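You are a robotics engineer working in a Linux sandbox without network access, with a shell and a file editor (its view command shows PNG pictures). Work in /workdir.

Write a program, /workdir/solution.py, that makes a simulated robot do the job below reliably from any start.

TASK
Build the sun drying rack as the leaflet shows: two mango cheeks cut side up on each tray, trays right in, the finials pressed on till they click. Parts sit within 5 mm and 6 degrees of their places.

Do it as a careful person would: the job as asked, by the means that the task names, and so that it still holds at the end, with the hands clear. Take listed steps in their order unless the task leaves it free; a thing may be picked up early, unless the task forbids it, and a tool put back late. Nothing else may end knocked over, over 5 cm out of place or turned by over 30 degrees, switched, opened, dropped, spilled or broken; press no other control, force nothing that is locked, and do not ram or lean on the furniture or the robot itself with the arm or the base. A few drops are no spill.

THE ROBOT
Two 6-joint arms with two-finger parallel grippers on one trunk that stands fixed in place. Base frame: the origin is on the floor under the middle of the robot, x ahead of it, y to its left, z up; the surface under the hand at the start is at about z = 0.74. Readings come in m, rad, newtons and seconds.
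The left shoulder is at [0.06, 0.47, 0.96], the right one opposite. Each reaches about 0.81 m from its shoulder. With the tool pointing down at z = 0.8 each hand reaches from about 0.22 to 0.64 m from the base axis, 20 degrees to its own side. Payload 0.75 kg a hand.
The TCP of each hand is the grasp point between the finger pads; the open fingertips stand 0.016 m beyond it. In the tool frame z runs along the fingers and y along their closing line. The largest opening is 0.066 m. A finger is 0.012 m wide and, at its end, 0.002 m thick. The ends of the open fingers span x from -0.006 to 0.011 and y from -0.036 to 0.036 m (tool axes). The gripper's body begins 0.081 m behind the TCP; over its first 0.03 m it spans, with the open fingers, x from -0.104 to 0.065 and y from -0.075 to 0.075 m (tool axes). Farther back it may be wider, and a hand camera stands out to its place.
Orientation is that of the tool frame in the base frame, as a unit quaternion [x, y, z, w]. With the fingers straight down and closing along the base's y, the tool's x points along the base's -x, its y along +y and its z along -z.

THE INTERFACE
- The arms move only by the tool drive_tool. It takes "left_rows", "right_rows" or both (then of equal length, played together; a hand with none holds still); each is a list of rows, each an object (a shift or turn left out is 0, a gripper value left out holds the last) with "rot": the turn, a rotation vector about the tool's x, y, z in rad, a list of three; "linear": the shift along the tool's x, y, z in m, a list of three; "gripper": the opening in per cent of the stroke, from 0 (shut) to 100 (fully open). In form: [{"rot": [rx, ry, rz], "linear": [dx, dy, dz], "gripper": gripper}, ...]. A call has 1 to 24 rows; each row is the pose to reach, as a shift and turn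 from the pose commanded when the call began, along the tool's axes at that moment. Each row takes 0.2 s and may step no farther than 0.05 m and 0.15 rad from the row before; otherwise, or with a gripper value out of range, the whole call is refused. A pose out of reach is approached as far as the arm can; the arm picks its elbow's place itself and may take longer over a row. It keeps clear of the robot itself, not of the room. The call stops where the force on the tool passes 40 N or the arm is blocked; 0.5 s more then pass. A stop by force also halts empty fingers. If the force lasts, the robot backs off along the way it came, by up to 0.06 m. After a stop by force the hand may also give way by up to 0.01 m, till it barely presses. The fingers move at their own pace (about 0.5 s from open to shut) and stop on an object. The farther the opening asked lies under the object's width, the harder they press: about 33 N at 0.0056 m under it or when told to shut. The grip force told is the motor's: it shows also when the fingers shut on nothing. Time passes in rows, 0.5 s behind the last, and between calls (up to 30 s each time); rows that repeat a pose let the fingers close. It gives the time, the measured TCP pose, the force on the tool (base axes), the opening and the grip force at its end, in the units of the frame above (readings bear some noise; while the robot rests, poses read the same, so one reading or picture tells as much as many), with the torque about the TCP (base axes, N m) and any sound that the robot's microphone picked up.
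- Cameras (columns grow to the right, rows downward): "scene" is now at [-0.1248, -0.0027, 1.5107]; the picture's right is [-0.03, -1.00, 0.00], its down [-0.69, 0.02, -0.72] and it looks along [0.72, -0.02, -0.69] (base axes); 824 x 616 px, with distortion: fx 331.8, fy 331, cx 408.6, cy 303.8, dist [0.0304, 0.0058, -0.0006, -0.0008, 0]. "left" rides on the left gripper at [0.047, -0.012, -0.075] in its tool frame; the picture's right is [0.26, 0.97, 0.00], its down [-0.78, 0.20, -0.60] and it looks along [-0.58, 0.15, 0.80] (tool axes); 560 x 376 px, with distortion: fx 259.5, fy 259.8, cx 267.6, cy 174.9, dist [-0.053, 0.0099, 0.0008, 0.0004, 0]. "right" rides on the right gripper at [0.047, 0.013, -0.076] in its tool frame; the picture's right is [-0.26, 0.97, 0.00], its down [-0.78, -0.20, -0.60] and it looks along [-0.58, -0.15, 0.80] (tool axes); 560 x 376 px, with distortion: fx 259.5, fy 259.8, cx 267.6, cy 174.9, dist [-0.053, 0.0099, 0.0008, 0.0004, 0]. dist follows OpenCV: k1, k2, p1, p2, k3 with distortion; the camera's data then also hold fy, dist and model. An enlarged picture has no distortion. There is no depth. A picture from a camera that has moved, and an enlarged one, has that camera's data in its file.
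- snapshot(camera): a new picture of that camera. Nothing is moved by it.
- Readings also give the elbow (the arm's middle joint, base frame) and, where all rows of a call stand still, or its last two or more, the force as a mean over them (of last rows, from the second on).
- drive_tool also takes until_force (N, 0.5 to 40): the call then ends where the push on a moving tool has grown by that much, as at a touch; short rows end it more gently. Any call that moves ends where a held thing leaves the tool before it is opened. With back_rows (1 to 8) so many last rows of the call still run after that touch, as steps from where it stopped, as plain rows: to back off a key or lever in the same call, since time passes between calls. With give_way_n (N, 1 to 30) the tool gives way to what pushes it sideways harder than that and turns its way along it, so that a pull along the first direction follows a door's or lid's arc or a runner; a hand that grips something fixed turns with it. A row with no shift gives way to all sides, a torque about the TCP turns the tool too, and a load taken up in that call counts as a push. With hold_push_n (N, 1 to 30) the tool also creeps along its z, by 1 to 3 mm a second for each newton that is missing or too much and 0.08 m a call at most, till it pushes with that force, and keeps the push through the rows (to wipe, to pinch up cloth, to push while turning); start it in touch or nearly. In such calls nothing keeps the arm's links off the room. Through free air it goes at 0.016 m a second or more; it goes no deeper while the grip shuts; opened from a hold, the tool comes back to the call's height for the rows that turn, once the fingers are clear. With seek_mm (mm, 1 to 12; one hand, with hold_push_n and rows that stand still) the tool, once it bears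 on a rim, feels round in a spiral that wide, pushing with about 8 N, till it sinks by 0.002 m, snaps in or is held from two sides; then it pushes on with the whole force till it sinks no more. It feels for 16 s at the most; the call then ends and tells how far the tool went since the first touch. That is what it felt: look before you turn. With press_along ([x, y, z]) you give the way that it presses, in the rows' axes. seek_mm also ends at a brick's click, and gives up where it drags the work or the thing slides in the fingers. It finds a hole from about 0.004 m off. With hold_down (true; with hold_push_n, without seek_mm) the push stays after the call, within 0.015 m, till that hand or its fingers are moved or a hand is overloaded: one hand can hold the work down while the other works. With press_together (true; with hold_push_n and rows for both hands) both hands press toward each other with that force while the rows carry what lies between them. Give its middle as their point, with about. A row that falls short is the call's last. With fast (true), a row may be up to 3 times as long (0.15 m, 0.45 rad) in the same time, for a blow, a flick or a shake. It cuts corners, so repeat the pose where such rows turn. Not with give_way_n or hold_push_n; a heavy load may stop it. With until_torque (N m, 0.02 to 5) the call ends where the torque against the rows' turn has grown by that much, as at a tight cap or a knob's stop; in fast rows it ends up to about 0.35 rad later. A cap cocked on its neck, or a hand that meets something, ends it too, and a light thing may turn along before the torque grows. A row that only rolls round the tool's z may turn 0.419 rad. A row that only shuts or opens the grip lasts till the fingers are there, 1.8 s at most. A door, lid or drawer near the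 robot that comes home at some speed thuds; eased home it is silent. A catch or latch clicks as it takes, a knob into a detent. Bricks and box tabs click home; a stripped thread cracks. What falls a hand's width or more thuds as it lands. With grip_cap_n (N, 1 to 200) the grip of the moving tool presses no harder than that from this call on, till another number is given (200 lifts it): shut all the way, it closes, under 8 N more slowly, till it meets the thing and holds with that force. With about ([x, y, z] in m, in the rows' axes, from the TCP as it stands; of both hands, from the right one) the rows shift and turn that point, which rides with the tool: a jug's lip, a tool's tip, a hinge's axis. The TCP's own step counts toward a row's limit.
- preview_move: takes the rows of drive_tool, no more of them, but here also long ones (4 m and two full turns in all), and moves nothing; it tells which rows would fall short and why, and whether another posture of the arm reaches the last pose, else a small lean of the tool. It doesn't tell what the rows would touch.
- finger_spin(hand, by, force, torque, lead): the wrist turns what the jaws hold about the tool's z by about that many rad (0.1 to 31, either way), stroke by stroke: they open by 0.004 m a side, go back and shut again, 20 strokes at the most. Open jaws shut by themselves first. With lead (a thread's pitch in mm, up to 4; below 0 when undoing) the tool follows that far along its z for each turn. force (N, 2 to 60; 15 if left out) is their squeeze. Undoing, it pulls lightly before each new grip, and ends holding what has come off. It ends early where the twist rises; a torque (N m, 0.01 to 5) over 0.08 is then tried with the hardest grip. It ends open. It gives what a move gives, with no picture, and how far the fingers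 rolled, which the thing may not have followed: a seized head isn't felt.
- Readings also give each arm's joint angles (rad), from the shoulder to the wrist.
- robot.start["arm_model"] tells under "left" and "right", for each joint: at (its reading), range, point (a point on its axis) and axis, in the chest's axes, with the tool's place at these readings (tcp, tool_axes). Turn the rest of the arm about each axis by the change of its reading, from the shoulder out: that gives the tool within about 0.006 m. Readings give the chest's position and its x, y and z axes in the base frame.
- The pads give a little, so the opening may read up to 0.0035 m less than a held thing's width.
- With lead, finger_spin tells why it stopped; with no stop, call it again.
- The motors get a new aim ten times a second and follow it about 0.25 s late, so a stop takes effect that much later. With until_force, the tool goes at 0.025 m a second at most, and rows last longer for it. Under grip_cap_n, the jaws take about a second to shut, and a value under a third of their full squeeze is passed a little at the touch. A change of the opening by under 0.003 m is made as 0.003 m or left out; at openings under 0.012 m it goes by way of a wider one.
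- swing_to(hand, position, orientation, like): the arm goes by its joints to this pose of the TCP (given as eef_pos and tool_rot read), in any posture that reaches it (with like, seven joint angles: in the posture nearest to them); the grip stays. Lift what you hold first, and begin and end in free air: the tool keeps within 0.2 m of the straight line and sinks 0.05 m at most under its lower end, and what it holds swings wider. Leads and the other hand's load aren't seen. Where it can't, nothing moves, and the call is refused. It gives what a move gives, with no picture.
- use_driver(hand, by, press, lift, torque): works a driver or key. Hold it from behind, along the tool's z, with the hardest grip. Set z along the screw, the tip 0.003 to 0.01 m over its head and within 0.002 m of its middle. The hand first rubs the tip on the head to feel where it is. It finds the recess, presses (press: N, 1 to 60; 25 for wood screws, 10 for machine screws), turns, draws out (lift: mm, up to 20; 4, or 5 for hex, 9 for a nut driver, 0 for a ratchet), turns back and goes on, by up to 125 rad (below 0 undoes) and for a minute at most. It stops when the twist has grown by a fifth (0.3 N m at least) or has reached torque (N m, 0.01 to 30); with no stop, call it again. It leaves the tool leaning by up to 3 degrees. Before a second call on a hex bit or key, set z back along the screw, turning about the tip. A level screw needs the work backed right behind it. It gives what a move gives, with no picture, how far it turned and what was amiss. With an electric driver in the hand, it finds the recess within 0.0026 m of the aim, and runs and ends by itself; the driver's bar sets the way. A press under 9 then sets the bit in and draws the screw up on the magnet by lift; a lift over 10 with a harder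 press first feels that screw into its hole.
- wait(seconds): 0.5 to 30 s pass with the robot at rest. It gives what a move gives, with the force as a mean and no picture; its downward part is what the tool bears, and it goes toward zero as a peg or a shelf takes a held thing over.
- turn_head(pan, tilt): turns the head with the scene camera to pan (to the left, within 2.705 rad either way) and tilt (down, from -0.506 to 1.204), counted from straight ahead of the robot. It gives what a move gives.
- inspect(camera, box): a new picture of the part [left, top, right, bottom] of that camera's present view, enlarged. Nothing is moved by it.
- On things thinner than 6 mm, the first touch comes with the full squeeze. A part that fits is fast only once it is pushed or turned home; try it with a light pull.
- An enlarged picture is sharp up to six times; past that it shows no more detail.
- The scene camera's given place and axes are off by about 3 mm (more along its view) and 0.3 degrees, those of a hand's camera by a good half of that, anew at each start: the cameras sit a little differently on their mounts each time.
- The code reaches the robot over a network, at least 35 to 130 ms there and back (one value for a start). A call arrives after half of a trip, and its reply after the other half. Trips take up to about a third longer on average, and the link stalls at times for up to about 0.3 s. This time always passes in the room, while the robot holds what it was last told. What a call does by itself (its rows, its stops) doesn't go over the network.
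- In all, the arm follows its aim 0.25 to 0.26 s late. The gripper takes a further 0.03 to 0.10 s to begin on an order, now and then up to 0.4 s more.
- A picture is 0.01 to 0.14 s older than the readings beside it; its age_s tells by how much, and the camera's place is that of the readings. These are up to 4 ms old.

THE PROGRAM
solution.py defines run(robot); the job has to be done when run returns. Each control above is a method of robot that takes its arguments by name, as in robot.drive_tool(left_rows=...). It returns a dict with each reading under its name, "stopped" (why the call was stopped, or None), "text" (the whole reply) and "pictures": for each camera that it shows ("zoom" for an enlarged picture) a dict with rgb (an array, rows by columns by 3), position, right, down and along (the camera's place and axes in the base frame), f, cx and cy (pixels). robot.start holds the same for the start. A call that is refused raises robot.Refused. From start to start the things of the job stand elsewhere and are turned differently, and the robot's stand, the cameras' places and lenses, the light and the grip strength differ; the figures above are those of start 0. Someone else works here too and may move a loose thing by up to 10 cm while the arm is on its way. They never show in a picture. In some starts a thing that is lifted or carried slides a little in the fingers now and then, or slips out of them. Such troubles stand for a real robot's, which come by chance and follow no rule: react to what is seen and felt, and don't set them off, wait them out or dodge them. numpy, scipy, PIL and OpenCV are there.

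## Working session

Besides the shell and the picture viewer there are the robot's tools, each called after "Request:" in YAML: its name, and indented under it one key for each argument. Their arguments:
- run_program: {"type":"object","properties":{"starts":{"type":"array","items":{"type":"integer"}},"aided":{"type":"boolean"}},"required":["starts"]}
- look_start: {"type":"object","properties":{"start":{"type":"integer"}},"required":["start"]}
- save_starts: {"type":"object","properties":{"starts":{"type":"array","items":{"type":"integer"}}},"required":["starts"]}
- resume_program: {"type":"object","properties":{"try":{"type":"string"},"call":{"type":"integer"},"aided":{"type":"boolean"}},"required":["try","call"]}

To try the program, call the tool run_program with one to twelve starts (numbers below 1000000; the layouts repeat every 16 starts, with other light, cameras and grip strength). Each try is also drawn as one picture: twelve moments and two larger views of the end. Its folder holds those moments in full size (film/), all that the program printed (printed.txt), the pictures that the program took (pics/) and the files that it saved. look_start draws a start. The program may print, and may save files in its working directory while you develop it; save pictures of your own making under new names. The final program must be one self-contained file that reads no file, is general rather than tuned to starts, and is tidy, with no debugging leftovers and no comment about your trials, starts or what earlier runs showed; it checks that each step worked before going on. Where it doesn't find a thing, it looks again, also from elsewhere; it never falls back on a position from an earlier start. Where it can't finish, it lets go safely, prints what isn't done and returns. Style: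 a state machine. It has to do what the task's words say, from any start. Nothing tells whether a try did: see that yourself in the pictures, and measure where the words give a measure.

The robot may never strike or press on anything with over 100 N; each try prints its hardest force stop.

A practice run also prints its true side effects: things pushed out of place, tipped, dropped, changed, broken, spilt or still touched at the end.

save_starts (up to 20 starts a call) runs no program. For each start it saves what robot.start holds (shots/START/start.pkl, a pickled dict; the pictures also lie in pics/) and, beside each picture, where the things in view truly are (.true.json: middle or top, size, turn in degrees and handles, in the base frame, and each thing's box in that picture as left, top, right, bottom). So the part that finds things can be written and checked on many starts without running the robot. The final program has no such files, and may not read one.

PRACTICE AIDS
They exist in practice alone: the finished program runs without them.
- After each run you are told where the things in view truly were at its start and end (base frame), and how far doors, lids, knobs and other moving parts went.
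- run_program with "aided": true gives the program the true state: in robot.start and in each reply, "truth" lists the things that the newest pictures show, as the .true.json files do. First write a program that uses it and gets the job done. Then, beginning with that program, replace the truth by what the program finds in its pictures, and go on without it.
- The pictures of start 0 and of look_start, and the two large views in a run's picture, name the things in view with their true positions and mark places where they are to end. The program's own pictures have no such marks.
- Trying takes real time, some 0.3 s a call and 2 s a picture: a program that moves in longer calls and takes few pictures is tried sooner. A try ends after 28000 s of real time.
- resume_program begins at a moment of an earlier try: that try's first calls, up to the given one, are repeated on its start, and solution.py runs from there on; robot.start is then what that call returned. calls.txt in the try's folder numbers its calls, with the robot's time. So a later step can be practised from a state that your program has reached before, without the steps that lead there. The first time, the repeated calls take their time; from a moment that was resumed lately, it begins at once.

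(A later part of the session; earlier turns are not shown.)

```bash
cd /workdir && cat src/a_geom.py src/d_arm.py
```

```text
"""Builds the sun drying rack with two arms, guided by the two hand cameras."""
import re
from collections import Counter, namedtuple
from contextlib import suppress
from copy import copy
from itertools import combinations

import cv2
import numpy as np
from scipy import sparse
from scipy.linalg import block_diag
from scipy.optimize import least_squares, linprog
from scipy.spatial.transform import Rotation

# ---------------------------------------------------------------- geometry

EX, EY, EZ = np.eye(3)
inv, norm = np.linalg.inv, np.linalg.norm
rad = np.radians


def rx(a):
    c, s = np.cos(a), np.sin(a)
    return np.array([[1, 0, 0], [0, c, -s], [0, s, c]])


def ry(a):
    c, s = np.cos(a), np.sin(a)
    return np.array([[c, 0, s], [0, 1, 0], [-s, 0, c]])


def rz(a):
    c, s = np.cos(a), np.sin(a)
    return np.array([[c, -s, 0], [s, c, 0], [0, 0, 1]])


def pose(R=np.eye(3), p=(0, 0, 0)):
    T = np.eye(4)
    T[:3, :3], T[:3, 3] = R, p
    return T


def shift(x=0.0, y=0.0, z=0.0):
    return pose(p=(x, y, z))


def planar(x, y, z, yaw=0.0):
    return pose(rz(yaw), (x, y, z))


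def apply(T, points):
    return np.asarray(points) @ T[:3, :3].T + T[:3, 3]


def twist(v):
    """The pose that shifts by v[:3] and turns by the rotation vector v[3:]."""
    return pose(cv2.Rodrigues(np.array(v[3:], float))[0], v[:3])


def untwist(T):
    return np.r_[T[:3, 3], Rotation.from_matrix(T[:3, :3]).as_rotvec()]


def adjoint(T):
    """Turns a small twist in the frame T into the same twist in T's parent frame."""
    R = T[:3, :3]
    return np.block([[R, np.cross(T[:3, 3], R.T).T], [0 * R, R]])


def between(A, B, part):
    return A @ twist(untwist(inv(A) @ B) * part)


def yaw_of(T):
    return np.arctan2(T[1, 0], T[0, 0])


def tilt_of(T):
    return np.arccos(np.clip(T[2, 2], -1, 1))


def wrap(angle, period=2 * np.pi):
    return (angle + period / 2) % period - period / 2


def fingers(yaw=0.0, lean=0.0, spin=0.0):
    """Tool orientation (degrees): straight down, leaning towards the heading yaw, rolled by spin."""
    return rz(rad(yaw)) @ ry(np.pi - rad(lean)) @ rz(rad(spin))


# ---------------------------------------------------------------- the arms' build

UPPER_ARM, ELBOW_KINK, FOREARM, HAND = 0.30594, 0.1974, 0.300, 0.1998
SIDE = {"left": 1, "right": -1}
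JOINT_LOW = np.array([-2.9, -1.7, 0.38, -2.9, -1.7, -2.95])
JOINT_HIGH = np.array([2.9, 1.15, 2.9, 2.9, 2.1, 2.95])


def shoulder(hand):
    return np.array([0.06, 0.47 * SIDE[hand], 0.96])


def chain(hand, q):
    """The tool pose, and a point on and the direction of each joint's axis."""
    base = rz(q[0])
    fore = base @ ry(q[1] + q[2])
    top = shoulder(hand)
    elbow = top + base @ ry(q[1] + ELBOW_KINK)[:, 2] * UPPER_ARM
    wrist = elbow + fore[:, 2] * FOREARM
    rolled = fore @ rz(q[3])
    R = rolled @ ry(q[4]) @ rz(q[5])
    points = np.array([top, top, elbow, wrist, wrist, wrist])
    axes = np.array([EZ, base[:, 1], base[:, 1], fore[:, 2], rolled[:, 1], R[:, 2]])
    return pose(R, wrist + R[:, 2] * HAND), points, axes


def forward(hand, q):
    return chain(hand, q)[0]


def jacobian(hand, q):
    """Shift and turn of the tool (base axes) for each joint's motion."""
    T, points, axes = chain(hand, q)
    return np.c_[np.cross(axes, T[:3, 3] - points), axes].T


def inverse(hand, T):
    """The elbow-up joint angles for a tool pose, or None where it is out of range."""
    w = T[:3, 3] - T[:3, 2] * HAND - shoulder(hand)
    cos = (w @ w - UPPER_ARM ** 2 - FOREARM ** 2) / (2 * UPPER_ARM * FOREARM)
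    if abs(cos) >= 1:
        return None
    bend, heading = np.arccos(cos), np.arctan2(w[1], w[0])
    lift = np.arctan2(np.hypot(w[0], w[1]), w[2]) - np.arctan2(FOREARM * np.sin(bend), UPPER_ARM + FOREARM * cos)
    M = (rz(heading) @ ry(lift + bend)).T @ T[:3, :3]
    q = np.array([heading, lift - ELBOW_KINK, bend + ELBOW_KINK, np.arctan2(M[1, 2], M[0, 2]),
                  np.arccos(np.clip(M[2, 2], -1, 1)), np.arctan2(M[2, 1], -M[2, 0])])
    return q if np.all((q > JOINT_LOW) & (q < JOINT_HIGH)) else None


def joints_in(reply, hand):
    j, mirror = reply[hand + "_joint angles"], -SIDE[hand]
    return np.array([mirror * j[0], j[1], j[3], mirror * j[4], j[5], mirror * j[6]])


def tool_in(reply, hand):
    return pose(Rotation.from_quat(reply[hand + "_tool_rot"]).as_matrix(), reply[hand + "_eef_pos"])


# ---------------------------------------------------------------- moving

STROKE = 0.066
# How far each joint rests from its aim after moving up, and after moving down.
USUAL_LAG = np.array([[-0.002, -0.007, -0.007, -0.001, 0.001, -0.001], [0.003, 0.024, 0.006, 0.001, 0.005, 0.001]])
STIFFNESS = np.array([155, 260, 330, 55, 125, 50])
# The spread of the joints' zero errors, and of the camera's place and turn on its mount.
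ERROR_SPREAD = np.array([0.02, 0.015, 0.015, 0.04, 0.04, 0.04, 0.002, 0.002, 0.002, 0.004, 0.004, 0.004])


class Trouble(Exception):
    """A step did not go as planned. The parts given as lost are no longer where they were thought to be."""

    def __init__(self, message, *lost):
        super().__init__(message)
        self.lost = lost


def ask(robot, control, **arguments):
    try:
        return getattr(robot, control)(**arguments)
    except robot.Refused as refusal:
        raise Trouble(f"{control} was refused: {refusal}") from refusal


def finger_balls():
    balls = []
    for back in (1, 6, 12, 19, 27, 36, 47, 60, 78):
        r, half = min(1 + 0.135 * back, 11), min(6 + 0.31 * back, 24)
        balls += [(2 + x, r, 16 - back, r + 0.5) for x in np.linspace(r * 0.7 - half, half - r * 0.7, 3)]
    return np.array(balls) / 1000


FINGER_BALLS = finger_balls()
BODY_BALLS = np.array([(x, y, -98, 19) for x in (-7, 7) for y in np.linspace(-59, 59, 6)]
                      + [(52, 0, -80, 19), (-45, 0, -125, 18), (-82, 0, -117, 31), (0, 0, -140, 36),
                         (0, 0, -195, 48)]) / 1000


def hand_balls(opening):
    finger = FINGER_BALLS + [0, opening / 2, 0, 0]
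    return np.r_[finger, finger * [1, -1, 1, 1], BODY_BALLS]


def placed(T, balls):
    return np.c_[apply(T, balls[:, :3]), balls[:, 3]]


def apart(these, those):
    return (norm(these[:, None, :3] - those[:, :3], axis=2) - these[:, 3:] - those[:, 3]).min()


class Arm:
    """One arm: its readings, its calibration, what it holds, and moves that allow for the joints' friction."""

    def __init__(self, robot, hand):
        self.robot, self.hand = robot, hand
        self.errors = np.zeros(12)
        self.bias = np.eye(4)
        self.sightings = []
        self.white = None
        self.lens = dict(robot.start["pictures"][hand], rgb=np.zeros_like(robot.start["pictures"][hand]["rgb"]))
        self.load, self.width, self.grasp = {}, 0.0, None
        self.sound, self.snags = "", []
        self.lag, self.drift, self.heading = USUAL_LAG.copy(), np.zeros(6), np.zeros(6)
        self.read(robot.start)
        self.aim = tool_in(robot.start, hand)
        self.goal = self.q

    def read(self, reply):
        self.reply = reply
        self.opening = reply[self.hand + "_opening"]
        self.q = joints_in(reply, self.hand)
        gap = tool_in(reply, self.hand)[:3, 3] - forward(self.hand, self.q)[:3, 3]
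        J = jacobian(self.hand, self.q)[:3, :3]
        self.q[:3] += 0.5 * np.linalg.solve(J.T @ J + 0.003 * np.eye(3), J.T @ gap)
        self.carry_along()

    @property
    def held(self):
        """The part in the fingers. It is the first of the load, which maps it and what rides on it to their poses in the tool."""
        return next(iter(self.load), None)

    @property
    def snapped(self):
        """Whether the last sound was that of a finial going home."""
        return self.sound in ("snap", "click")

    @property
    def grip(self):
        return self.load[self.held]

    def carry_along(self):
        for part, grip in self.load.items():
            part.T = self.tool() @ grip

    def note_load(self, parts):
        self.load = {part: inv(self.tool()) @ part.T for part in parts}

    def tool(self, q=None):
        return self.bias @ forward(self.hand, (self.q if q is None else q) + self.errors[:6])

    def joints_for(self, T):
        q = inverse(self.hand, inv(self.bias) @ T)
        return None if q is None else q - self.errors[:6]

    def mount(self):
        return twist(self.errors[6:]) @ MOUNT[self.hand]

    def camera_by(self, errors, q):
        return forward(self.hand, q + errors[:6]) @ twist(errors[6:]) @ MOUNT[self.hand]

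    def balls(self, q=None, opening=None):
        T, points, _ = chain(self.hand, (self.q if q is None else q) + self.errors[:6])
        forearm = points[3] + np.linspace(0.15, 1, 6)[:, None] * (points[2] - points[3])
        return np.r_[placed(self.bias @ T, hand_balls(self.opening if opening is None else opening)),
                     np.c_[forearm, np.full(6, 0.04)]]

    def dread(self, q):
        """A cost for postures like those in which the arm has been stopped."""
        return sum(max(0, 1 - norm((q - snag) * [2, 2, 2, 0.5, 1, 0.5]) / 0.6) for snag in self.snags) * 3

    # -- calibration

    def learn(self, view):
        """Keeps a located camera pose for the calibration."""
        doubt = inv(view.information + np.eye(6)) + np.diag(np.repeat([0.0007, 0.0025], 3) ** 2)
        self.sightings.append((view.q, view.T, np.linalg.cholesky(inv(doubt)).T))

    def sway(self, q):
        """How each of the errors twists the camera."""
        camera, tool = self.camera_by(self.errors, q), forward(self.hand, q + self.errors[:6])
        J = np.c_[jacobian(self.hand, q + self.errors[:6]), np.kron(np.eye(2), tool[:3, :3])]
        J[:3] += np.cross(J[3:].T, camera[:3, 3] - tool[:3, 3]).T
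        return np.kron(np.eye(2), camera[:3, :3].T) @ J

    def calibrate(self):
        information, pull = np.diag(ERROR_SPREAD ** -2), -self.errors / ERROR_SPREAD ** 2
        for q, T, weight in self.sightings:
            J, miss = weight @ self.sway(q), weight @ untwist(inv(self.camera_by(self.errors, q)) @ T)
            trust = 1 / (1 + miss @ miss / 16)
            information, pull = information + trust * J.T @ J, pull + trust * J.T @ miss
        self.errors = self.errors + np.linalg.solve(information, pull)

    # -- motion

    def command(self, aims, opening=None, **options):
        """Sends commanded tool poses, in as many calls as they need."""
        poses, last = [], self.aim
        for aim in aims:
            step = untwist(inv(last) @ aim)
            count = int(max(norm(step[:3]) / 0.047, norm(step[3:]) / 0.143)) + 1
            poses += [between(last, aim, (k + 1) / count) for k in range(count)]
            last = aim
        for first in range(0, len(poses), 24):
            steps = [untwist(inv(self.aim) @ T) for T in poses[first:first + 24]]
            rows = [{"linear": s[:3].tolist(), "rot": s[3:].tolist()} for s in steps]
            if opening is not None:
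                rows[0]["gripper"] = float(np.clip(100 * opening / STROKE, 0, 100))
            reply = ask(self.robot, "drive_tool", **{self.hand + "_rows": rows}, **options)
            self.aim = poses[first:first + 24][-1]
            self.read(reply)
            self.sound = [self.sound, *re.findall("snap|click|pop", reply.get("heard") or "")][-1]
            stopped = reply["stopped"] or ("out of reach" if "out of reach" in reply["text"] else "")
            if stopped:
                self.aim, self.goal, self.heading = tool_in(reply, self.hand), self.q, np.zeros(6)
            if self.held and ("left the tool" in stopped or self.opening < self.width - 0.008):
                fallen, self.load = list(self.load), {}
                raise Trouble(f"the {fallen[0].kind} slipped out of the fingers", *fallen)
            if stopped:
                self.snags.append(self.q)
                raise Trouble(f"the {self.hand} arm was stopped: {stopped}")

    def expected_lag(self, q):
        lag = self.lag.copy()
        lag[1, 1] += 0.025 * (np.sin(q[1] + ELBOW_KINK) - 0.6)
        return lag.mean(0) + self.heading * (lag[0] - lag[1]) / 2 + self.drift

    def follow(self, path, opening=None, free=True, **options):
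        """Goes through joint angles, one to a row. In free air it learns the lag from where it ends."""
        aims = []
        for q in path:
            self.heading = np.clip(self.heading + (q - self.goal) / 0.0008, -1, 1)
            self.goal = q
            aims.append(forward(self.hand, q - self.expected_lag(q)))
        self.command(aims, opening, **options)
        if free:
            miss = np.clip(self.q - self.goal, -0.02, 0.02)
            self.drift += miss * [0.35, 0.1, 0.25, 0.5, 0.5, 0.5]
            for side, sign in enumerate((1, -1)):
                self.lag[side] += miss * [0.15, 0.6, 0.2, 0, 0, 0] * (self.heading * sign > 0.9)

    def paced(self, corners, speed):
        """Rows along a chain of joint angles that start and end gently; speed in m/s."""
        corners = np.array(corners)
        tools = [forward(self.hand, q) for q in corners]
        steps = [untwist(inv(a) @ b) for a, b in zip(tools, tools[1:])]
        lengths = [max(norm(s[:3]), norm(s[3:]) * 0.3, np.abs(d).max() * 0.15, 1e-6)
                   for s, d in zip(steps, np.diff(corners, axis=0))]
        marks = np.r_[0, np.cumsum(lengths)]
        count = int(marks[-1] / speed / 0.2 * 1.3) + 2
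        t = np.arange(1, count + 1) / count
        eased = 0.35 * t + 0.65 * t * t * (3 - 2 * t)
        return np.stack([np.interp(eased * marks[-1], marks, joint) for joint in corners.T], 1)

    def line(self, start, end, about=np.eye(4)):
        """Joint angles along a straight move of the frame about (in the tool), or None if it leaves the arm's reach."""
        a, b = start @ about, end @ about
        step = untwist(inv(a) @ b)
        count = int(max(norm(step[:3]) / 0.012, norm(step[3:]) / 0.06)) + 1
        path = [self.joints_for(between(a, b, k / count) @ inv(about)) for k in range(count + 1)]
        path = [q for q in path[:-1][:2] if q is not None] + path[min(2, count):]
        if any(q is None for q in path) or np.abs(np.diff(path, axis=0)).max(initial=0) > 0.6:
            return None
        return path

    def slide(self, T, speed=0.06, **options):
        """Moves the tool straight to T."""
        path = self.line(self.tool(self.goal), T)
        if path is None:
            raise Trouble(f"the {self.hand} arm can't reach")
        self.follow(self.paced([self.goal, *path], speed), **options)

    def miss(self, T, about=np.eye(4), height=1.0):
        """How far the frame about (in the tool) is from where it is with the tool at T; height weighs the vertical part."""
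        way = ((self.tool() - T) @ about)[:3, 3] * [1, 1, height]
        lever = min(0.06, self.held.shape.reach if self.held else 1)
        return max(norm(way), lever * norm(untwist(inv(T) @ self.tool())[3:]))

    def nudge(self, T, **options):
        """One short step to T, for which each joint sets out from where it really rests."""
        q = self.joints_for(T)
        if q is None:
            raise Trouble(f"the {self.hand} arm can't reach")
        off = q - self.q
        self.heading = np.where(np.abs(off) > [0.0012, 0.002, 0.003, 0.003, 0.003, 0.003], np.sign(off), self.heading)
        self.goal = q
        self.follow([q], **options)

    def settle(self, T, within, about=np.eye(4), tries=3, height=1.0):
        for _ in range(tries):
            if self.miss(T, about, height) > within:
                self.nudge(T)

    def press(self, point, force):
        """Bears straight down at the point, up to the force and back to none: each joint aims beyond by what it yields."""
        q = self.goal - self.expected_lag(self.goal)
        yields = jacobian(self.hand, self.q).T @ np.r_[-EZ, np.cross(point - self.tool()[:3, 3], -EZ)] / STIFFNESS
        self.command([forward(self.hand, q + share * force * yields) for share in (0.2, 0.4, 0.6, 0.8, 1, 1, 1, 0.6, 0.3, 0)])

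    def set_fingers(self, opening, force=None):
        self.command([self.aim], opening, **({} if force is None else {"grip_cap_n": force}))
```

```bash
cd /workdir && cat src/b_parts.py src/c_vision.py
```

```text
# ---------------------------------------------------------------- the kit's parts

# Colours as log(red / green) and log(green / blue), against the white mat.
WOOD, CANE, BRASS, FLESH = (0.33, 0.30), (0.18, 0.37), (0.24, 0.74), (0.015, 0.34)
RED, NET, GREY = (0.72, 0.02), (-0.39, 0.26), (0.0, 0.0)


def spread_out(points, count):
    """So many of the points, as far from one another as may be."""
    chosen, gaps = [], norm(points - points.mean(0), axis=1) + 1
    for _ in range(count):
        chosen.append(points[gaps.argmax()])
        gaps = np.minimum(gaps, norm(points - chosen[-1], axis=1))
    return np.array(chosen)


class Shape:
    """A part's solid boxes and its edges, as points with a tangent, two face normals and a rounding."""

    STEP = 0.004

    def __init__(self, colour, boxes=(), cores=(), rods=(), rims=()):
        """boxes and cores: (x0, x1, y0, y1, z0, z1[, rounding]) in mm, cores without edges;
        rods: (x, y, radius, z0, z1, colour); rims: (x, y, z, half x, half y, up, out, rounding)."""
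        solid = [b[:6] for b in (*boxes, *cores)]
        solid += [(x - .8 * r, x + .8 * r, y - .8 * r, y + .8 * r, a, b) for x, y, r, a, b, _ in rods]
        solid = np.array(solid, float).reshape(-1, 6) / 1000
        self.low, self.high = solid[:, 0::2], solid[:, 1::2]
        rows = []
        for low, high, box in zip(self.low, self.high, boxes):
            rows += [(*row, False, colour) for row in self.box_edges(low, high, sum(box[6:]) / 1000)]
        for x, y, r, a, b, paint in rods:
            for z in np.arange(a + r / 3 + .5, b - r / 3, 1.5):
                rows += [(np.array([x, y, z]) / 1000, s * EZ, 0 * EZ, 0 * EZ, r / 1000, False, paint) for s in (1, -1)]
        for x, y, z, a, b, up, out, r in rims:
            for t in np.linspace(0, 2 * np.pi, max(20, int(a + b)), endpoint=False):
                side = np.array([b * np.cos(t), a * np.sin(t), 0])
                side *= out / norm(side)
                point = np.array([x + a * np.cos(t), y + b * np.sin(t), z]) - r * (side + up * EZ)
                rows.append((point / 1000, np.cross(EZ, side), up * EZ, side, r / 1000, up > 0 and r == 0, colour))
        self.points, self.tangent, self.face1, self.face2, self.rounding, self.marked, self.colour = (
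            np.array(column) for column in zip(*rows))
        self.balls = np.c_[spread_out(self.points, min(120, len(rows))), np.full(min(120, len(rows)), 0.002)]
        self.middle = (self.low.min(0) + self.high.max(0)) / 2
        self.reach = norm(self.high.max(0) - self.middle)

    def box_edges(self, low, high, rounding):
        for axis in range(3):
            j, k = (a for a in range(3) if a != axis)
            length = high[axis] - low[axis] - 0.003
            count = max(1, round(length / self.STEP))
            for sj, sk in ((1, 1), (1, -1), (-1, 1), (-1, -1)):
                a, b = sj * np.eye(3)[j], sk * np.eye(3)[k]
                for t in (np.arange(count) + 0.5) / count:
                    point = np.where(a + b > 0, high, low)
                    point[axis] += 0.0015 + t * length
                    if not self.holds(point + 3e-4 * np.array([a - b, b - a])).any():
                        yield point - rounding * (a + b), np.eye(3)[axis], a, b, rounding

    def holds(self, points):
        return ((points[..., None, :] > self.low) & (points[..., None, :] < self.high)).all(-1).any(-1)

    def skin(self):
        """Points all over the solid's boxes."""
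        grid = np.stack(np.meshgrid(*[np.linspace(0, 1, 5)] * 3), -1).reshape(-1, 1, 3)
        return (self.low + grid * (self.high - self.low)).reshape(-1, 3)

    def distance(self, centres, radii, within):
        """The least distance from the balls to the solid, if that is under within."""
        near = norm(centres - self.middle, axis=1) - radii - self.reach < within
        if not near.any():
            return within
        out = np.maximum(self.low - centres[near, None], centres[near, None] - self.high)
        return (norm(np.maximum(out, 0), axis=2) + np.minimum(out.max(2), 0) - radii[near, None]).min()

    def outline(self, eye):
        """Edge points as seen from eye, their outward directions, which show, and which are mere creases."""
        view = eye - self.points
        view /= norm(view, axis=1)[:, None]
        f1, f2 = (view * self.face1).sum(1), (view * self.face2).sum(1)
        out = np.cross(self.tangent, view)
        length = norm(out, axis=1)
        out /= np.maximum(length, 1e-9)[:, None]
        out[(out * (self.face1 + self.face2)).sum(1) < 0] *= -1
        crease = (f1 > 0) & (f2 > 0)
        out[crease] = np.where(self.marked[:, None], self.face2, (self.face1 + self.face2) * 0.707)[crease]
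        rod = ~self.face1.any(1)
        shows = (length > 0.2) & (rod | np.where(self.marked, f1 > 0.15, np.maximum(f1, f2) > 0.03))
        return self.points + out * self.rounding[:, None], out, shows, crease & ~self.marked

    def hides(self, points, eye):
        way = eye - points
        length = norm(way, axis=1)[:, None]
        way = np.where(np.abs(way) < 1e-9, 1e-9, way) / length
        a = (self.low + 3e-4 - points[:, None]) / way[:, None]
        b = (self.high - 3e-4 - points[:, None]) / way[:, None]
        enter, leave = np.minimum(a, b).max(2), np.maximum(a, b).min(2)
        return ((leave > np.maximum(enter, 0) + 0.0015) & (enter < length)).any(1)


def make_shapes():
    corners = [(x, y) for x in (-46, 46) for y in (-65, 65)]
    ladder = [(x - 8, x + 8, -7, 7, 14.3, 163, 1) for x in (-46, 46)] + [(-38, 38, -7, 7, 145.5, 163, 1)]
    for z in (27, 73, 119):
        ladder += [(-38, 38, -7, 7, z - 7.5, z + 8.4, 1), (-48, 48, -17, -7, z - 7.3, z)]
    roof = [(-60, 60, -78, -52, 0, 9), (-60, 60, 52, 78, 0, 9), (-60, -46, -52, 52, 0, 9), (46, 60, -52, 52, 0, 9),
            (-7.5, 7.5, -52, 52, 0, 9), (-6.5, 6.5, -24, 24, 9, 30, 2)]
    tray = [(-37, 65, -57, -53, 0, 10), (-37, 65, 53, 57, 0, 10), (65.5, 69.5, -53, 53, 0, 10),
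            (-31, 65.5, -1.6, 1.6, 0, 8), (-45.4, -37, -65, 65, 0, 13, 1), (-69.5, -45.4, -10, 10, 0, 17.5, 2.5)]
    cheek = [(35, 7, 14), (31, 11.5, 14), (26, 15, 10), (20, 17.5, 12), (12, 20, 14), (14, 8, 0)]
    return {
        "base": Shape(WOOD, [(-66, 66, -88, 88, 0.7, 23)], rims=[(x, y, 23, 5.6, 5.6, 1, -1, 0) for x, y in corners]),
        "holder": Shape(GREY, [(-62, 62, -20, 16, 0, 15.5)]),
        "ladder": Shape(WOOD, ladder, [(x - 5, x + 5, -5, 5, 0, 14) for x in (-46, 46)],
                        rods=[(x, 0, 3.7, 163, 185, BRASS) for x in (-46, 46)]),
        "roof": Shape(WOOD, roof, [(-60, 60, -78, 78, 0, 4)], rims=[(x, y, 9, 4.7, 4.7, 1, -1, 0) for x, y in corners]),
        "tray": Shape(CANE, tray, [(-37, 69, -56, 56, 0, 3), (62, 69, -56, 56, 0, 10), (-37, -31, -56, 56, 0, 10)]),
        "cheek": Shape(FLESH, cores=[(-x, x, -y, y, z, 21) for x, y, z in cheek], rims=[(0, 0, 22, 35.8, 20.15, 1, 1, 0)]),
        "finial": Shape(RED, cores=[(-7, 7, -7, 7, 16, 19)], rods=[(0, 0, 9.8, 0, 16, RED)],
                        rims=[(0, 0, 20, 9.8, 9.8, 1, 1, 6), (0, 0, 0, 9.8, 9.8, -1, 1, 1)]),
        "mat": Shape(GREY, [(-240.6, 78, -438.5, 440, -8, 0)]),
    }


SHAPES = make_shapes()
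MAT_Z, BASE_TOP = 0.748, 0.023
KIT = {"ladder": 2, "roof": 1, "tray": 3, "cheek": 6, "finial": 4}
LADDER_PINS = np.array([(x, 0, 0.174) for x in (-0.046, 0.046)])
LADDER_LAID_FLAT = [shift(z=z) @ pose(rx(rad(turn))) @ shift(z=-0.093) for z, turn in ((0.007, -90), (0.017, 90))]
FINIAL_ON_ITS_SIDE = shift(z=0.0098) @ pose(ry(np.pi / 2)) @ shift(z=-0.01)
KEPT_LEVEL = ("tray", "cheek", "roof")
SYMMETRY = {"roof": 2, "cheek": 2, "finial": 24}


class Part:
    def __init__(self, kind, T):
        self.kind, self.shape, self.T = kind, SHAPES[kind], T
        self.symmetry = SYMMETRY.get(kind, 1)
        self.origins = []

    @property
    def at(self):
        return self.T[:3, 3]

    @property
    def middle(self):
        return apply(self.T, self.shape.middle)

    @property
    def fallen(self):
        return bool(tilt_of(self.T) > rad(20))

    def like_poses(self, T):
        """The poses in which the part looks just as it does at T."""
        return [T @ planar(0, 0, 0, 2 * np.pi * k / self.symmetry) for k in range(self.symmetry)]

    def offset(self, T):
        """How far the part is from the pose T, in metres and in radians."""
        step = inv(T) @ self.T
        yaw = 0 if self.kind == "finial" else wrap(yaw_of(step), 2 * np.pi / self.symmetry)
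        return norm(step[:3, 3]), np.hypot(tilt_of(step), yaw)

    def is_at(self, T, within=0.004, angle=5):
        return bool(np.all(np.less(self.offset(T), (within, rad(angle)))))


def corners(part, T=None):
    low, high = part.shape.low.min(0), part.shape.high.max(0)
    return apply(part.T if T is None else T, [np.where([i & 1, i & 2, i & 4], high, low) for i in range(8)])


# ---------------------------------------------------------------- seeing

MOUNT = {"left": twist([0.0468, -0.0127, -0.0750, -0.5445, -0.4185, 1.265]),
         "right": twist([0.0460, 0.0122, -0.0757, -0.450, -0.582, 1.760])}
FINGER = np.array([(x, y, z) for xs, ys, z in (((-0.004, 0.008), (0.0, 0.002), 0.016),
                                               ((-0.024, 0.027), (0.003, 0.021), -0.046),
                                               ((-0.020, 0.025), (0.005, 0.024), -0.075)) for x in xs for y in ys])
MAP_CORNER, MAP_SIZE, MAP_STEP = np.array([0.22, -0.56]), (260, 520), 0.002
# The turns to try, and layers of: colour, height over the mat, coloured patches and the border round them (mm).
PATTERNS = {
    "base": (np.arange(-6, 7, 2), [(WOOD, 3, [(-70, 76, -91, 91)], 8), (WOOD, 22, [(-76, 68, -91, 91)], 8)]),
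    "roof": (np.arange(-90, 90, 4), [(NET, 6, [(-46, -8, -52, 52), (8, 46, -52, 52)], 12)]),
    "tray": (np.arange(-180, 180, 4), [(CANE, 8, [(-37, 69, -57, 57), (-45, -37, -65, 65), (-69, -45, -10, 10)], 14)]),
}


class View:
    """One picture with its lens, the camera's pose T and a mask of what the robot itself covers."""

    def __init__(self, picture, T, white=None):
        self.rgb = picture["rgb"]
        self.height, self.width = self.rgb.shape[:2]
        self.focal = np.array([picture["f"], picture.get("fy", picture["f"])])
        self.centre = np.array([picture["cx"], picture["cy"]]) - 0.5
        self.distortion = np.array(picture.get("dist", [0] * 5), float)
        self.T = T
        self.covered = np.zeros((self.height, self.width), np.uint8)
        self.light = cv2.GaussianBlur(self.rgb.astype(np.float32), (0, 0), 0.7) + 16
        self.white = np.zeros(3)
        self.white = self.own_white() if white is None else white

    def colours(self, light=None):
        """Brightness, red over green and green over blue, as logarithms against the mat's white."""
        c = np.log(self.light if light is None else light)
        return np.stack([c.mean(-1), c[..., 0] - c[..., 1], c[..., 1] - c[..., 2]], -1) - self.white

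    def colours_at(self, uv):
        column, row = np.clip(np.round(uv), 0, [self.width - 1, self.height - 1]).astype(int).T
        return self.colours(self.light[row, column])

    def black(self, uv):
        """Which of the pixels are dark and grey, like the robot."""
        c = self.colours_at(uv)
        return (c[:, 0] < -0.7) & (norm(c[:, 1:], axis=1) < 0.12)

    def own_white(self):
        c = self.colours().reshape(-1, 3)[::7]
        plain = c[np.abs(c[:, 1:]).max(1) < 0.25]
        return np.median(plain[plain[:, 0] > np.percentile(plain[:, 0], 90) - 0.3], 0)

    def pixels(self, X):
        depth = np.maximum(X[..., 2], 1e-3)
        x, y = X[..., 0] / depth, X[..., 1] / depth
        r = np.minimum(x * x + y * y, 3.0)
        k1, k2, p1, p2, _ = self.distortion
        gain = 1 + k1 * r + k2 * r * r
        bent = [x * gain + 2 * p1 * x * y + p2 * (r + 2 * x * x), y * gain + p1 * (r + 2 * y * y) + 2 * p2 * x * y]
        return np.stack(bent, -1) * self.focal + self.centre

    def project(self, points):
        return self.pixels(apply(inv(self.T), points))

    def sees(self, points, margin=3):
        X = apply(inv(self.T), points)
        uv = self.pixels(X)
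        inside = ((X[:, 2] > 0.02) & (norm(X[:, :2], axis=1) < 1.7 * X[:, 2]) & (uv > margin).all(1)
                  & (uv < np.array([self.width, self.height]) - 1 - margin).all(1))
        inside[inside] = self.covered[uv[inside, 1].astype(int), uv[inside, 0].astype(int)] == 0
        return inside

    def rays(self, uv):
        plain = ((np.asarray(uv, float) - self.centre) / self.focal).reshape(-1, 1, 2)
        plain = cv2.undistortPoints(plain, np.eye(3), self.distortion).reshape(-1, 2)
        return np.c_[plain, np.ones(len(plain))] @ self.T[:3, :3].T

    def on_level(self, uv, z):
        rays = self.rays(uv)
        return self.T[:3, 3] + rays * ((z - self.T[2, 3]) / np.minimum(rays[:, 2], -1e-3))[:, None]

    def cover(self, corners, margin=0.002):
        """Masks the convex body with these corners."""
        a, b = np.triu_indices(len(corners), 1)
        points = corners[a] + np.linspace(0, 1, 9)[:, None, None] * (corners[b] - corners[a])
        X = apply(inv(self.T), points.reshape(-1, 3))
        X = (X[:, None] + margin * np.array([EX, -EX, EY, -EY])).reshape(-1, 3)
        X = X[(X[:, 2] > 0.006) & (norm(X[:, :2], axis=1) < 1.73 * X[:, 2])]
        if len(X) > 2:
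            cv2.fillConvexPoly(self.covered, cv2.convexHull(self.pixels(X).astype(np.int32)), 1)

    def cover_fingers(self, tool, opening, margin=0.002):
        for side in (1, -1):
            self.cover(apply(tool, (FINGER + EY * opening / 2) * [1, side, 1]), margin)


def like(colour, colours):
    """How much each pixel looks like the colour, from 0 to 1."""
    colour = np.asarray(colour)
    size = np.maximum(norm(colour, axis=-1), 1e-3)
    along = (colours[..., 1:] * colour).sum(-1) / size
    across = np.sqrt(np.maximum((colours[..., 1:] ** 2).sum(-1) - along ** 2, 0))
    return np.clip(along / size * 3 - 0.7, 0, 1) * np.exp(-(across / (0.06 + 0.28 * size)) ** 4)


class Edges:
    """The edge points of the parts that show in a view, each with the nearby picture edges that may be it."""

    def __init__(self, view, parts, scene, reach):
        eye = view.T[:3, 3]
        found = []
        for index, part in enumerate(parts):
            own_eye = apply(inv(part.T), eye)
            points, out, shows, crease = part.shape.outline(own_eye)
            world = apply(part.T, points)
            keep = np.flatnonzero(shows & view.sees(world))
            turn, beside = part.T[:3, :3].T, points[keep] + 0.002 * out[keep]
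            inward = crease[keep] | part.shape.hides(2 * beside - own_eye, beside)
            found.append((world[keep], part.shape.tangent[keep] @ turn, out[keep] @ turn, crease[keep], inward,
                          part.shape.colour[keep], np.full(len(keep), index)))
        columns = [np.concatenate(c) for c in zip(*found)]
        for part in scene:
            back = inv(part.T)
            clear = ~part.shape.hides(apply(back, columns[0]), apply(back, eye))
            columns = [c[clear] for c in columns]
        self.points, tangent, out, self.crease, inward, colour, self.part = columns
        self.uv = view.project(self.points)
        along = view.project(self.points + tangent * 1e-4) - self.uv
        along /= norm(along, axis=1)[:, None] + 1e-12
        normal = np.c_[-along[:, 1], along[:, 0]]
        normal[((view.project(self.points + out * 1e-4) - self.uv) * normal).sum(1) < 0] *= -1
        self.slope = np.stack([((view.project(self.points + e * 1e-5) - self.uv) * normal).sum(1) * 1e5
                               for e in np.eye(3)], 1)
        self.offsets, self.merit = self.search(view, along, normal, colour, reach)
        self.telling = ~inward & ~view.black(self.uv - 2 * normal)

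    def search(self, view, along, normal, colour, reach):
        if not len(self.uv):
            return np.zeros((0, 4)), np.zeros((0, 4))
        steps = np.arange(-np.ceil(reach) - 2.5, np.ceil(reach) + 2.6, 0.5)
        line = self.uv[:, None] + steps[:, None] * normal[:, None]
        light = sum(cv2.remap(view.light, (line + s * along[:, None]).astype(np.float32), None, cv2.INTER_LINEAR,
                              borderMode=cv2.BORDER_REPLICATE) for s in (-1.5, 0, 1.5)) / 3
        profile = view.colours(light)
        change = light[:, 5:-3] - light[:, 3:-5]
        change = np.sqrt(change.mean(2) ** 2 + 4 * change.var(2))
        before, here, after = change[:, :-2], change[:, 1:-1], change[:, 2:]
        alike = like(colour[:, None], profile)
        inner, outer = alike[:, 1:-9], alike[:, 9:-1]
        plain = ~colour.any(1)
        inner[plain] = 0.5 * (norm(profile[plain, 1:-9, 1:], axis=2) < 0.12)
        outer[plain] = 0.5 * (norm(profile[plain, 9:-1, 1:], axis=2) < 0.12)
        strength = np.clip(here / light[:, 5:-5].mean(2) / 0.1 - 0.2, 0, 1) * (here >= before) * (here > after)
        merit = strength * inner * np.where(self.crease[:, None], 0.15 * outer, 1 - 0.7 * outer)
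        offsets = steps[5:-5] + 0.25 * (before - after) / np.minimum(before - 2 * here + after, -1e-6)
        best = np.argsort(-merit, 1)[:, :4]
        return np.take_along_axis(offsets, best, 1), np.take_along_axis(merit, best, 1)

    def motion(self, T):
        """How the points move across their edges, in pixels, as a body at T is twisted."""
        slope = self.slope @ T[:3, :3]
        return np.c_[slope, np.cross(apply(inv(T), self.points), slope)]


def fit(views, scene, free, camera=(0.0015, 0.005), reach=6, used=None, shared=0, borne=lambda part: (), anchors=None):
    """Moves the cameras and the free parts till the parts' edges lie on the pictures' edges.

    free maps each part to the spread of its pose's six twists, camera gives each camera's spread in place and angle
    round its anchor (where it is, if there are none), shared the covariance that the cameras have in common;
    only the used parts' edges count, and what is borne by a part moves with it.
    Returns, for each part, how many points of its outline show and the share of them that was found."""
    used = list(scene if used is None else used)
    bodies = list(free) + list(views)
    spread = block_diag(*(s if s.ndim > 1 else np.diag(s) for s in [*free.values(), *[np.repeat(camera, 3)] * len(views)]))
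    prior = spread @ spread.T + 1e-13 * np.eye(len(spread))
    prior[6 * len(free):, 6 * len(free):] += shared
    prior = inv(prior)
    groups = [(part, *borne(part)) for part in free] + [(view,) for view in views]
    moved = np.zeros(len(spread))
    if anchors:
        moved[6 * len(free):] = np.ravel([untwist(inv(T) @ view.T) for T, view in zip(anchors, views)])
    for blur in (reach / 2, reach / 4 + 0.3, 0.8):
        edges = [Edges(view, used, scene, 2.2 * blur + 0.5) for view in views]
        blocks = []
        for i, (view, e) in enumerate(zip(views, edges)):
            J = np.zeros((len(e.part), len(spread)))
            J[:, 6 * (len(free) + i):][:, :6] = -e.motion(view.T)
            for k, part in enumerate(free):
                own = np.isin(e.part, [used.index(member) for member in groups[k]])
                J[own, 6 * k:6 * k + 6] = e.motion(part.T)[own]
            blocks.append(sparse.csr_matrix(J))
        J = sparse.vstack(blocks).tocsr()
        offsets, merit, owner, telling = (np.concatenate([getattr(e, name) for e in edges])
                                          for name in ("offsets", "merit", "part", "telling"))
        step = np.zeros(len(spread))
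        for width in blur * np.array([1, 1, 0.85, 0.7, 0.7, 0.6, 0.6]):
            match = merit * np.exp(-0.5 * ((offsets - (J @ step)[:, None]) / width) ** 2)
            match /= match.sum(1, keepdims=True) + 0.25
            weight = 0.5 / max(width, 0.7) ** 2
            information = weight * (J.T @ J.multiply(match.sum(1)[:, None])).toarray()
            step = np.linalg.solve(information + prior, weight * (J.T @ (match * offsets).sum(1)) - prior @ moved)
        moved += step
        for body, group, change in zip(bodies, groups, step.reshape(-1, 6)):
            motion = body.T @ twist(change) @ inv(body.T)
            for member in group:
                member.T = motion @ member.T
    for k, body in enumerate(bodies):
        body.information = information[6 * k:6 * k + 6, 6 * k:6 * k + 6]
    hit = (np.minimum(merit / 0.25, 1) * (np.abs(offsets - (J @ step)[:, None]) < 1.0)).max(1)
    return {part: (int(own.sum()), hit[own].sum() / max(own.sum(), 1))
            for part, own in ((p, (owner == i) & telling) for i, p in enumerate(used))}


def spots(view):
    """The finials and the cheeks' cut faces that show whole, as (kind, x, y, yaw)."""
    found, c = [], view.colours()
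    red = (c[..., 1] > 0.42) & (c[..., 2] < 0.17)
    flesh = (np.abs(c[..., 1]) < 0.08) & (c[..., 2] > 0.12) & (c[..., 0] > -0.55)
    for kind, mask, z, least, most in (("finial", red, 0.010, 200, 1300), ("cheek", flesh, 0.022, 1500, 3600)):
        mask = cv2.morphologyEx(mask.astype(np.uint8), cv2.MORPH_OPEN, np.ones((3, 3)))
        for contour in cv2.findContours(mask, cv2.RETR_EXTERNAL, cv2.CHAIN_APPROX_NONE)[0]:
            hull = cv2.convexHull(contour)
            outline = view.on_level(contour[:, 0], MAT_Z + z)
            if cv2.contourArea(contour) < max(25, 0.8 * cv2.contourArea(hull)) or not view.sees(outline, 1.5).all():
                continue
            m = cv2.moments((view.on_level(hull[:, 0], MAT_Z + z)[:, :2] * 1000).astype(np.float32))
            if least < m["m00"] < most:
                place = np.array([m["m10"] / m["m00"] / 1000, m["m01"] / m["m00"] / 1000, MAT_Z + z])
                if np.all(np.abs((place[:2] - MAP_CORNER) / MAP_STEP / MAP_SIZE - 0.5) < 0.5):
                    found.append((kind, place, 0.5 * np.arctan2(2 * m["mu11"], m["mu20"] - m["mu02"])))
    return found


def overhead(views, colour, z):
    """A map from above of where the level z has the colour in most views."""
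    x, y = np.meshgrid(*(np.arange(n) * MAP_STEP + c for n, c in zip(MAP_SIZE, MAP_CORNER)), indexing="ij")
    points = np.c_[x.ravel(), y.ravel(), np.full(x.size, z)]
    total, count = np.zeros(x.shape), np.zeros(x.shape)
    for view in views:
        alike = np.exp(-(norm(view.colours()[..., 1:] - colour, axis=2) / (0.3 * norm(colour))) ** 4).astype(np.float32)
        uv = view.project(points).reshape(*x.shape, 2).astype(np.float32)
        rays = view.T[:3, 3] - points
        weight = (view.sees(points) * (rays[:, 2] / norm(rays, axis=1) ** 2) ** 2).reshape(x.shape)
        total += weight * cv2.remap(alike, uv, None, cv2.INTER_LINEAR)
        count += weight
    return (total / (count + 0.1)).astype(np.float32)


def search(views, kind, most):
    """The likeliest poses of a large part, best first, from its pattern of colour seen from above."""
    turns, layers = PATTERNS[kind]
    u, v = np.meshgrid(*[np.arange(-60, 61) * MAP_STEP * 1000] * 2, indexing="ij")
    scores = np.zeros((len(turns), *MAP_SIZE), np.float32)
    for colour, z, patches, border in layers:
        picture = overhead(views, colour, MAT_Z + z / 1000)
        for score, yaw in zip(scores, rad(turns)):
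            x, y = u * np.cos(yaw) + v * np.sin(yaw), v * np.cos(yaw) - u * np.sin(yaw)
            away = np.min([np.max([a - x, x - b, c - y, y - d], 0) for a, b, c, d in patches], 0)
            inside, around = away < 0, (away > 1) & (away < border)
            score += cv2.filter2D(picture, -1, inside / inside.sum() - around / around.sum()) / len(layers)
    best, which = np.max(scores, 0), np.argmax(scores, 0)
    found = []
    for _ in range(most):
        i, j = np.unravel_index(best.argmax(), best.shape)
        if best[i, j] > 0.12:
            found.append(planar(*(MAP_CORNER + np.array([i, j]) * MAP_STEP), MAT_Z, rad(turns[which[i, j]])))
        cv2.circle(best, (int(j), int(i)), int(0.08 / MAP_STEP), -1, -1)
    return found


def votes(views, images, points):
    """For each point, the sum of its values in the views' images, and the number of views that see it."""
    total, count = np.zeros(len(points)), np.zeros(len(points))
    for view, image in zip(views, images):
        shown = view.sees(points)
        column, row = np.round(view.project(points[shown])).astype(int).T
        total[shown] += image[row, column]
        count += shown
    return total, count


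def brass_pins(views):
    """Where pins may be, the surest first: on each brass spot's sight line, the point that most views show as brass."""
    masks = [np.float32((like(BRASS, c) > 0.9) & (c[..., 2] > 0.52)) for c in (view.colours() for view in views)]
    masks, found, pins = [cv2.GaussianBlur(mask, (0, 0), 1.5) for mask in masks], [], []
    for view, mask in zip(views, masks):
        for uv in cv2.connectedComponentsWithStats(np.uint8(mask > 0.4))[3][1:]:
            points = view.T[:3, 3] + np.arange(0.08, 0.6, 0.002)[:, None] * view.rays(uv)
            total = votes(views, masks, points)[0] * (np.abs(points[:, 2] - MAT_Z - 0.1) < 0.11)
            found.append((total.max(), points[total.argmax()]))
    for total, point in sorted(found, key=lambda item: -item[0]):
        if total > 1.2 and all(norm(point - pin) > 0.014 for pin in pins):
            pins.append(point)
    return [tuple(pin) for pin in pins[:10]]


def ladder_poses(views, a, b):
    """Groups of likely poses of a ladder with its pins at a and b: those whose posts reach the table and look most like wood."""
    posts = np.array([(x, 0, z) for x in (-0.046, 0.046) for z in np.linspace(0.015, 0.16, 12)])
    across = pose(Rotation.align_vectors([a - b], [EX])[0].as_matrix(), (a + b) / 2)
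    rolls = [across @ pose(rx(roll)) @ shift(z=-LADDER_PINS[0, 2]) for roll in rad(np.arange(0, 360, 5))]
    rolls = [T for T in rolls if -0.016 < apply(T, posts)[:, 2].min() - MAT_Z < 0.045]
    woods = [like(WOOD, view.colours()) for view in views]
    total, count = votes(views, woods, np.reshape([apply(T, posts) for T in rolls], (-1, 3)))
    best = np.argsort(-(total / (count + 1)).reshape(-1, len(posts)).mean(1))
    return [[rolls[k], rolls[k] @ planar(0, 0, 0, np.pi)] for k in best[:7]]
```

```bash
cd /workdir && cat t21.py t34.py t36.py fake.py; ls runs | tail -40
```

```text
exec(open('fake.py').read())
quiet('TROUBLE','  way')
for st in map(int,sys.argv[1:]):
    w=world(st); t=time.time(); out=[]
    oc,orl=w.close_on,w.release
    def close_on(arm,part,grasp): out.append(f' {part.kind[0]}{arm.hand[0].upper()}{arm.q[2]:.2f}'); oc(arm,part,grasp)
    def release(arm,T,*a): out.append(f'>{arm.q[2]:.2f}'); orl(arm,T,*a)
    w.close_on,w.release=close_on,release
    try: w.run()
    except Trouble as e: print(e)
    print(st,w.robot.n,round(time.time()-t),''.join(out))
exec(open('fake.py').read())
guesses=[]
dv.log=lambda *a:guesses.append(a[-1]) if a[:2]==('  guess','ladder') else None
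for d in sys.argv[1:]:
    st=int(d.split('start')[1]); V,C=load_run(d)
    last=int(sorted(glob.glob(f'runs/{d}/ck_*'))[1].split('ck_')[1][:4])
    w=Job(Fake(st)); views=[]
    for e in V:
        if e['n']<=last:
            v=load_view(d,e); v.arm=getattr(w,e['hand']); v.entry=e; v.T=e['model']; views.append(v)
    w.look_round=lambda:views; t=time.time(); guesses.clear()
    w.survey(); ref=[p for p in views[0].scene if p.kind=='ladder']
    print(d,round(time.time()-t),w.missing(),[min((mm(inv(p.T)@l.T) for p in ref),key=norm)[[0,1,5]] for l in w.all('ladder')],np.array(guesses).round(2).tolist(),flush=True)
exec(open('t35.py').read().split("if __name__")[0])
msgs=[]; dv.log=lambda *a:msgs.append(str(a[2])) if a[0]=='TROUBLE' else None
for k in range(int(sys.argv[2])):
    st,w,l,second=scene(k); t=time.time(); out=[]; up=l.T[:3,2]
    head=f"{st} {second} top {(apply(l.T,.154*EZ)-w.base.at).round(2)} head {np.degrees(np.arctan2(up[1],up[0])):.0f} {'up' if l.T[2,1]<0 else 'down'}"
    try:
        for _ in range(5):
            a,*args=w.next_state()
            if a not in (w.stand_ladder,w.move): break
            out.append(f"{'F' if args[0] is l else 'o'}{args[1][1,3] if a!=w.move else 9:.2f}"); a(*args)
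        res='OK'
    except Trouble as e: res=f'FAIL {e}'
    print(head,out,res,round(time.time()-t),flush=True)
from dv import *
import collections,traceback,dv
def quiet(*keep): dv.log=lambda *a:print("  ",*a) if a[0].startswith(keep) else None
class Fake:
    Refused=KeyError
    def __init__(s,st):
        s.start=pickle.load(open(f'/workdir/shots/{st%16}/start.pkl','rb')); s.T={h:tool_in(s.start,h) for h in SIDE}; s.o={h:.066 for h in SIDE}; s.width=0; s.n=0; s.rows=0; s.pics=0
    def reply(s):
        r=dict(stopped=None,text='',t=0,heard='snap' if getattr(s,'last',0)==10 else '')
        for h in SIDE:
            lo=JOINT_LOW.copy(); JOINT_LOW[2]=.2; q=inverse(h,s.T[h]); JOINT_LOW[:]=lo; m=-SIDE[h]
            r[h+'_joint angles']=[m*q[0],q[1],0,q[2],m*q[3],q[4],m*q[5]]; r[h+'_eef_pos']=s.T[h][:3,3]; r[h+'_tool_rot']=Rotation.from_matrix(s.T[h][:3,:3]).as_quat()
            r[h+'_opening']=s.o[h]; r[h+'_gripper_force']=0; r[h+'_wrist_force']=[0,0,0]
        return r
    def drive_tool(s,**k):
        s.n+=1
        for h in SIDE:
            rows=k.get(h+'_rows')
            if rows:
                s.rows+=len(rows); s.last=len(rows); s.T[h]=s.T[h]@twist(rows[-1]['linear']+rows[-1]['rot'])
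                g=rows[0].get('gripper')
                if g is not None: s.o[h]=g*STROKE/100 if g>0 else s.width
        return s.reply()
USUAL_LAG[:]=0
Arm.expected_lag=lambda s,q:0*q
def world(st):
    r=Fake(st); w=Job(r); w.parts=true_scene(st); w.base=w.parts[0]
    for a in(w.left,w.right): a.white=np.zeros(3); w.travel(a,w.rest_pose(a))
    def picture(arm,around=None): r.pics+=1; return None
    w.check_rack=w.__class__.check_rack=lambda *a:None; del w.check_rack; w.picture=picture; w.locate=lambda views,free=None:(100,.8); w.check_bare=lambda eye,part,T:bare(w,eye,part,T)
    old=w.close_on
    def close_on(arm,part,grasp): r.width=grasp.width-.001; old(arm,part,grasp)
    w.close_on=close_on
    return w
def gdesc(g):
    z=g.T[:3,2]; return 'az%d lean%d x%s'%(round(np.degrees(np.arctan2(z[1],z[0]))),round(np.degrees(np.arccos(-z[2]))),g.T[:3,0].round(1))
def bare(w,eye,part,T):
    try: w.views_from_home(eye,corners(part,T))
    except Trouble as e: dv.log('bare',e)
def from_ck(path):
    import io
    class U(pickle.Unpickler):
        def persistent_load(s,k): return SHAPES[k[1]] if k[0]=='shape' else globals()[k[1]]
    w=U(open(path,'rb')).load(); r=Fake(0)
    for o in (w,w.left,w.right): o.robot=r
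    for a in (w.left,w.right): r.T[a.hand]=a.aim=forward(a.hand,a.q); a.goal=a.q; r.o[a.hand]=a.opening
    w.__class__.check_rack=lambda *a:None; w.picture=lambda *a:None; w.locate=lambda views,free=None:(100,.8); w.check_bare=lambda eye,part,T:bare(w,eye,part,T)
    old=w.close_on
    def close_on(arm,part,grasp): r.width=grasp.width-.001; old(arm,part,grasp)
    w.close_on=close_on
    return w
def topview(w,path='/workdir/pics/a.png',extra=()):
    im=np.full((620,1100,3),255,np.uint8); P=lambda p:np.c_[550-p[:,1]*1000,780-p[:,0]*1000].astype(int)
    for p in list(w.parts)+list(extra):
        for u in P(apply(p.T,p.shape.points)): cv2.circle(im,tuple(map(int,u)),1,(0,0,0) if p in w.parts else (0,0,255),-1)
    cv2.imwrite(path,im)
028_start18
028_start20
028_start21
028_start22
028_start23
028_start24
028_start25
028_start27
028_start28
028_start29
028_start30
029_start17
030_start32
030_start33
030_start34
030_start35
030_start36
030_start37
030_start38
030_start39
030_start40
030_start41
030_start42
030_start43
031_start48
031_start49
031_start51
031_start53
031_start54
031_start58
031_start60
031_start61
032_start62
032_start63
032_start64
032_start65
032_start66
032_start67
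032_start68
032_start69
```

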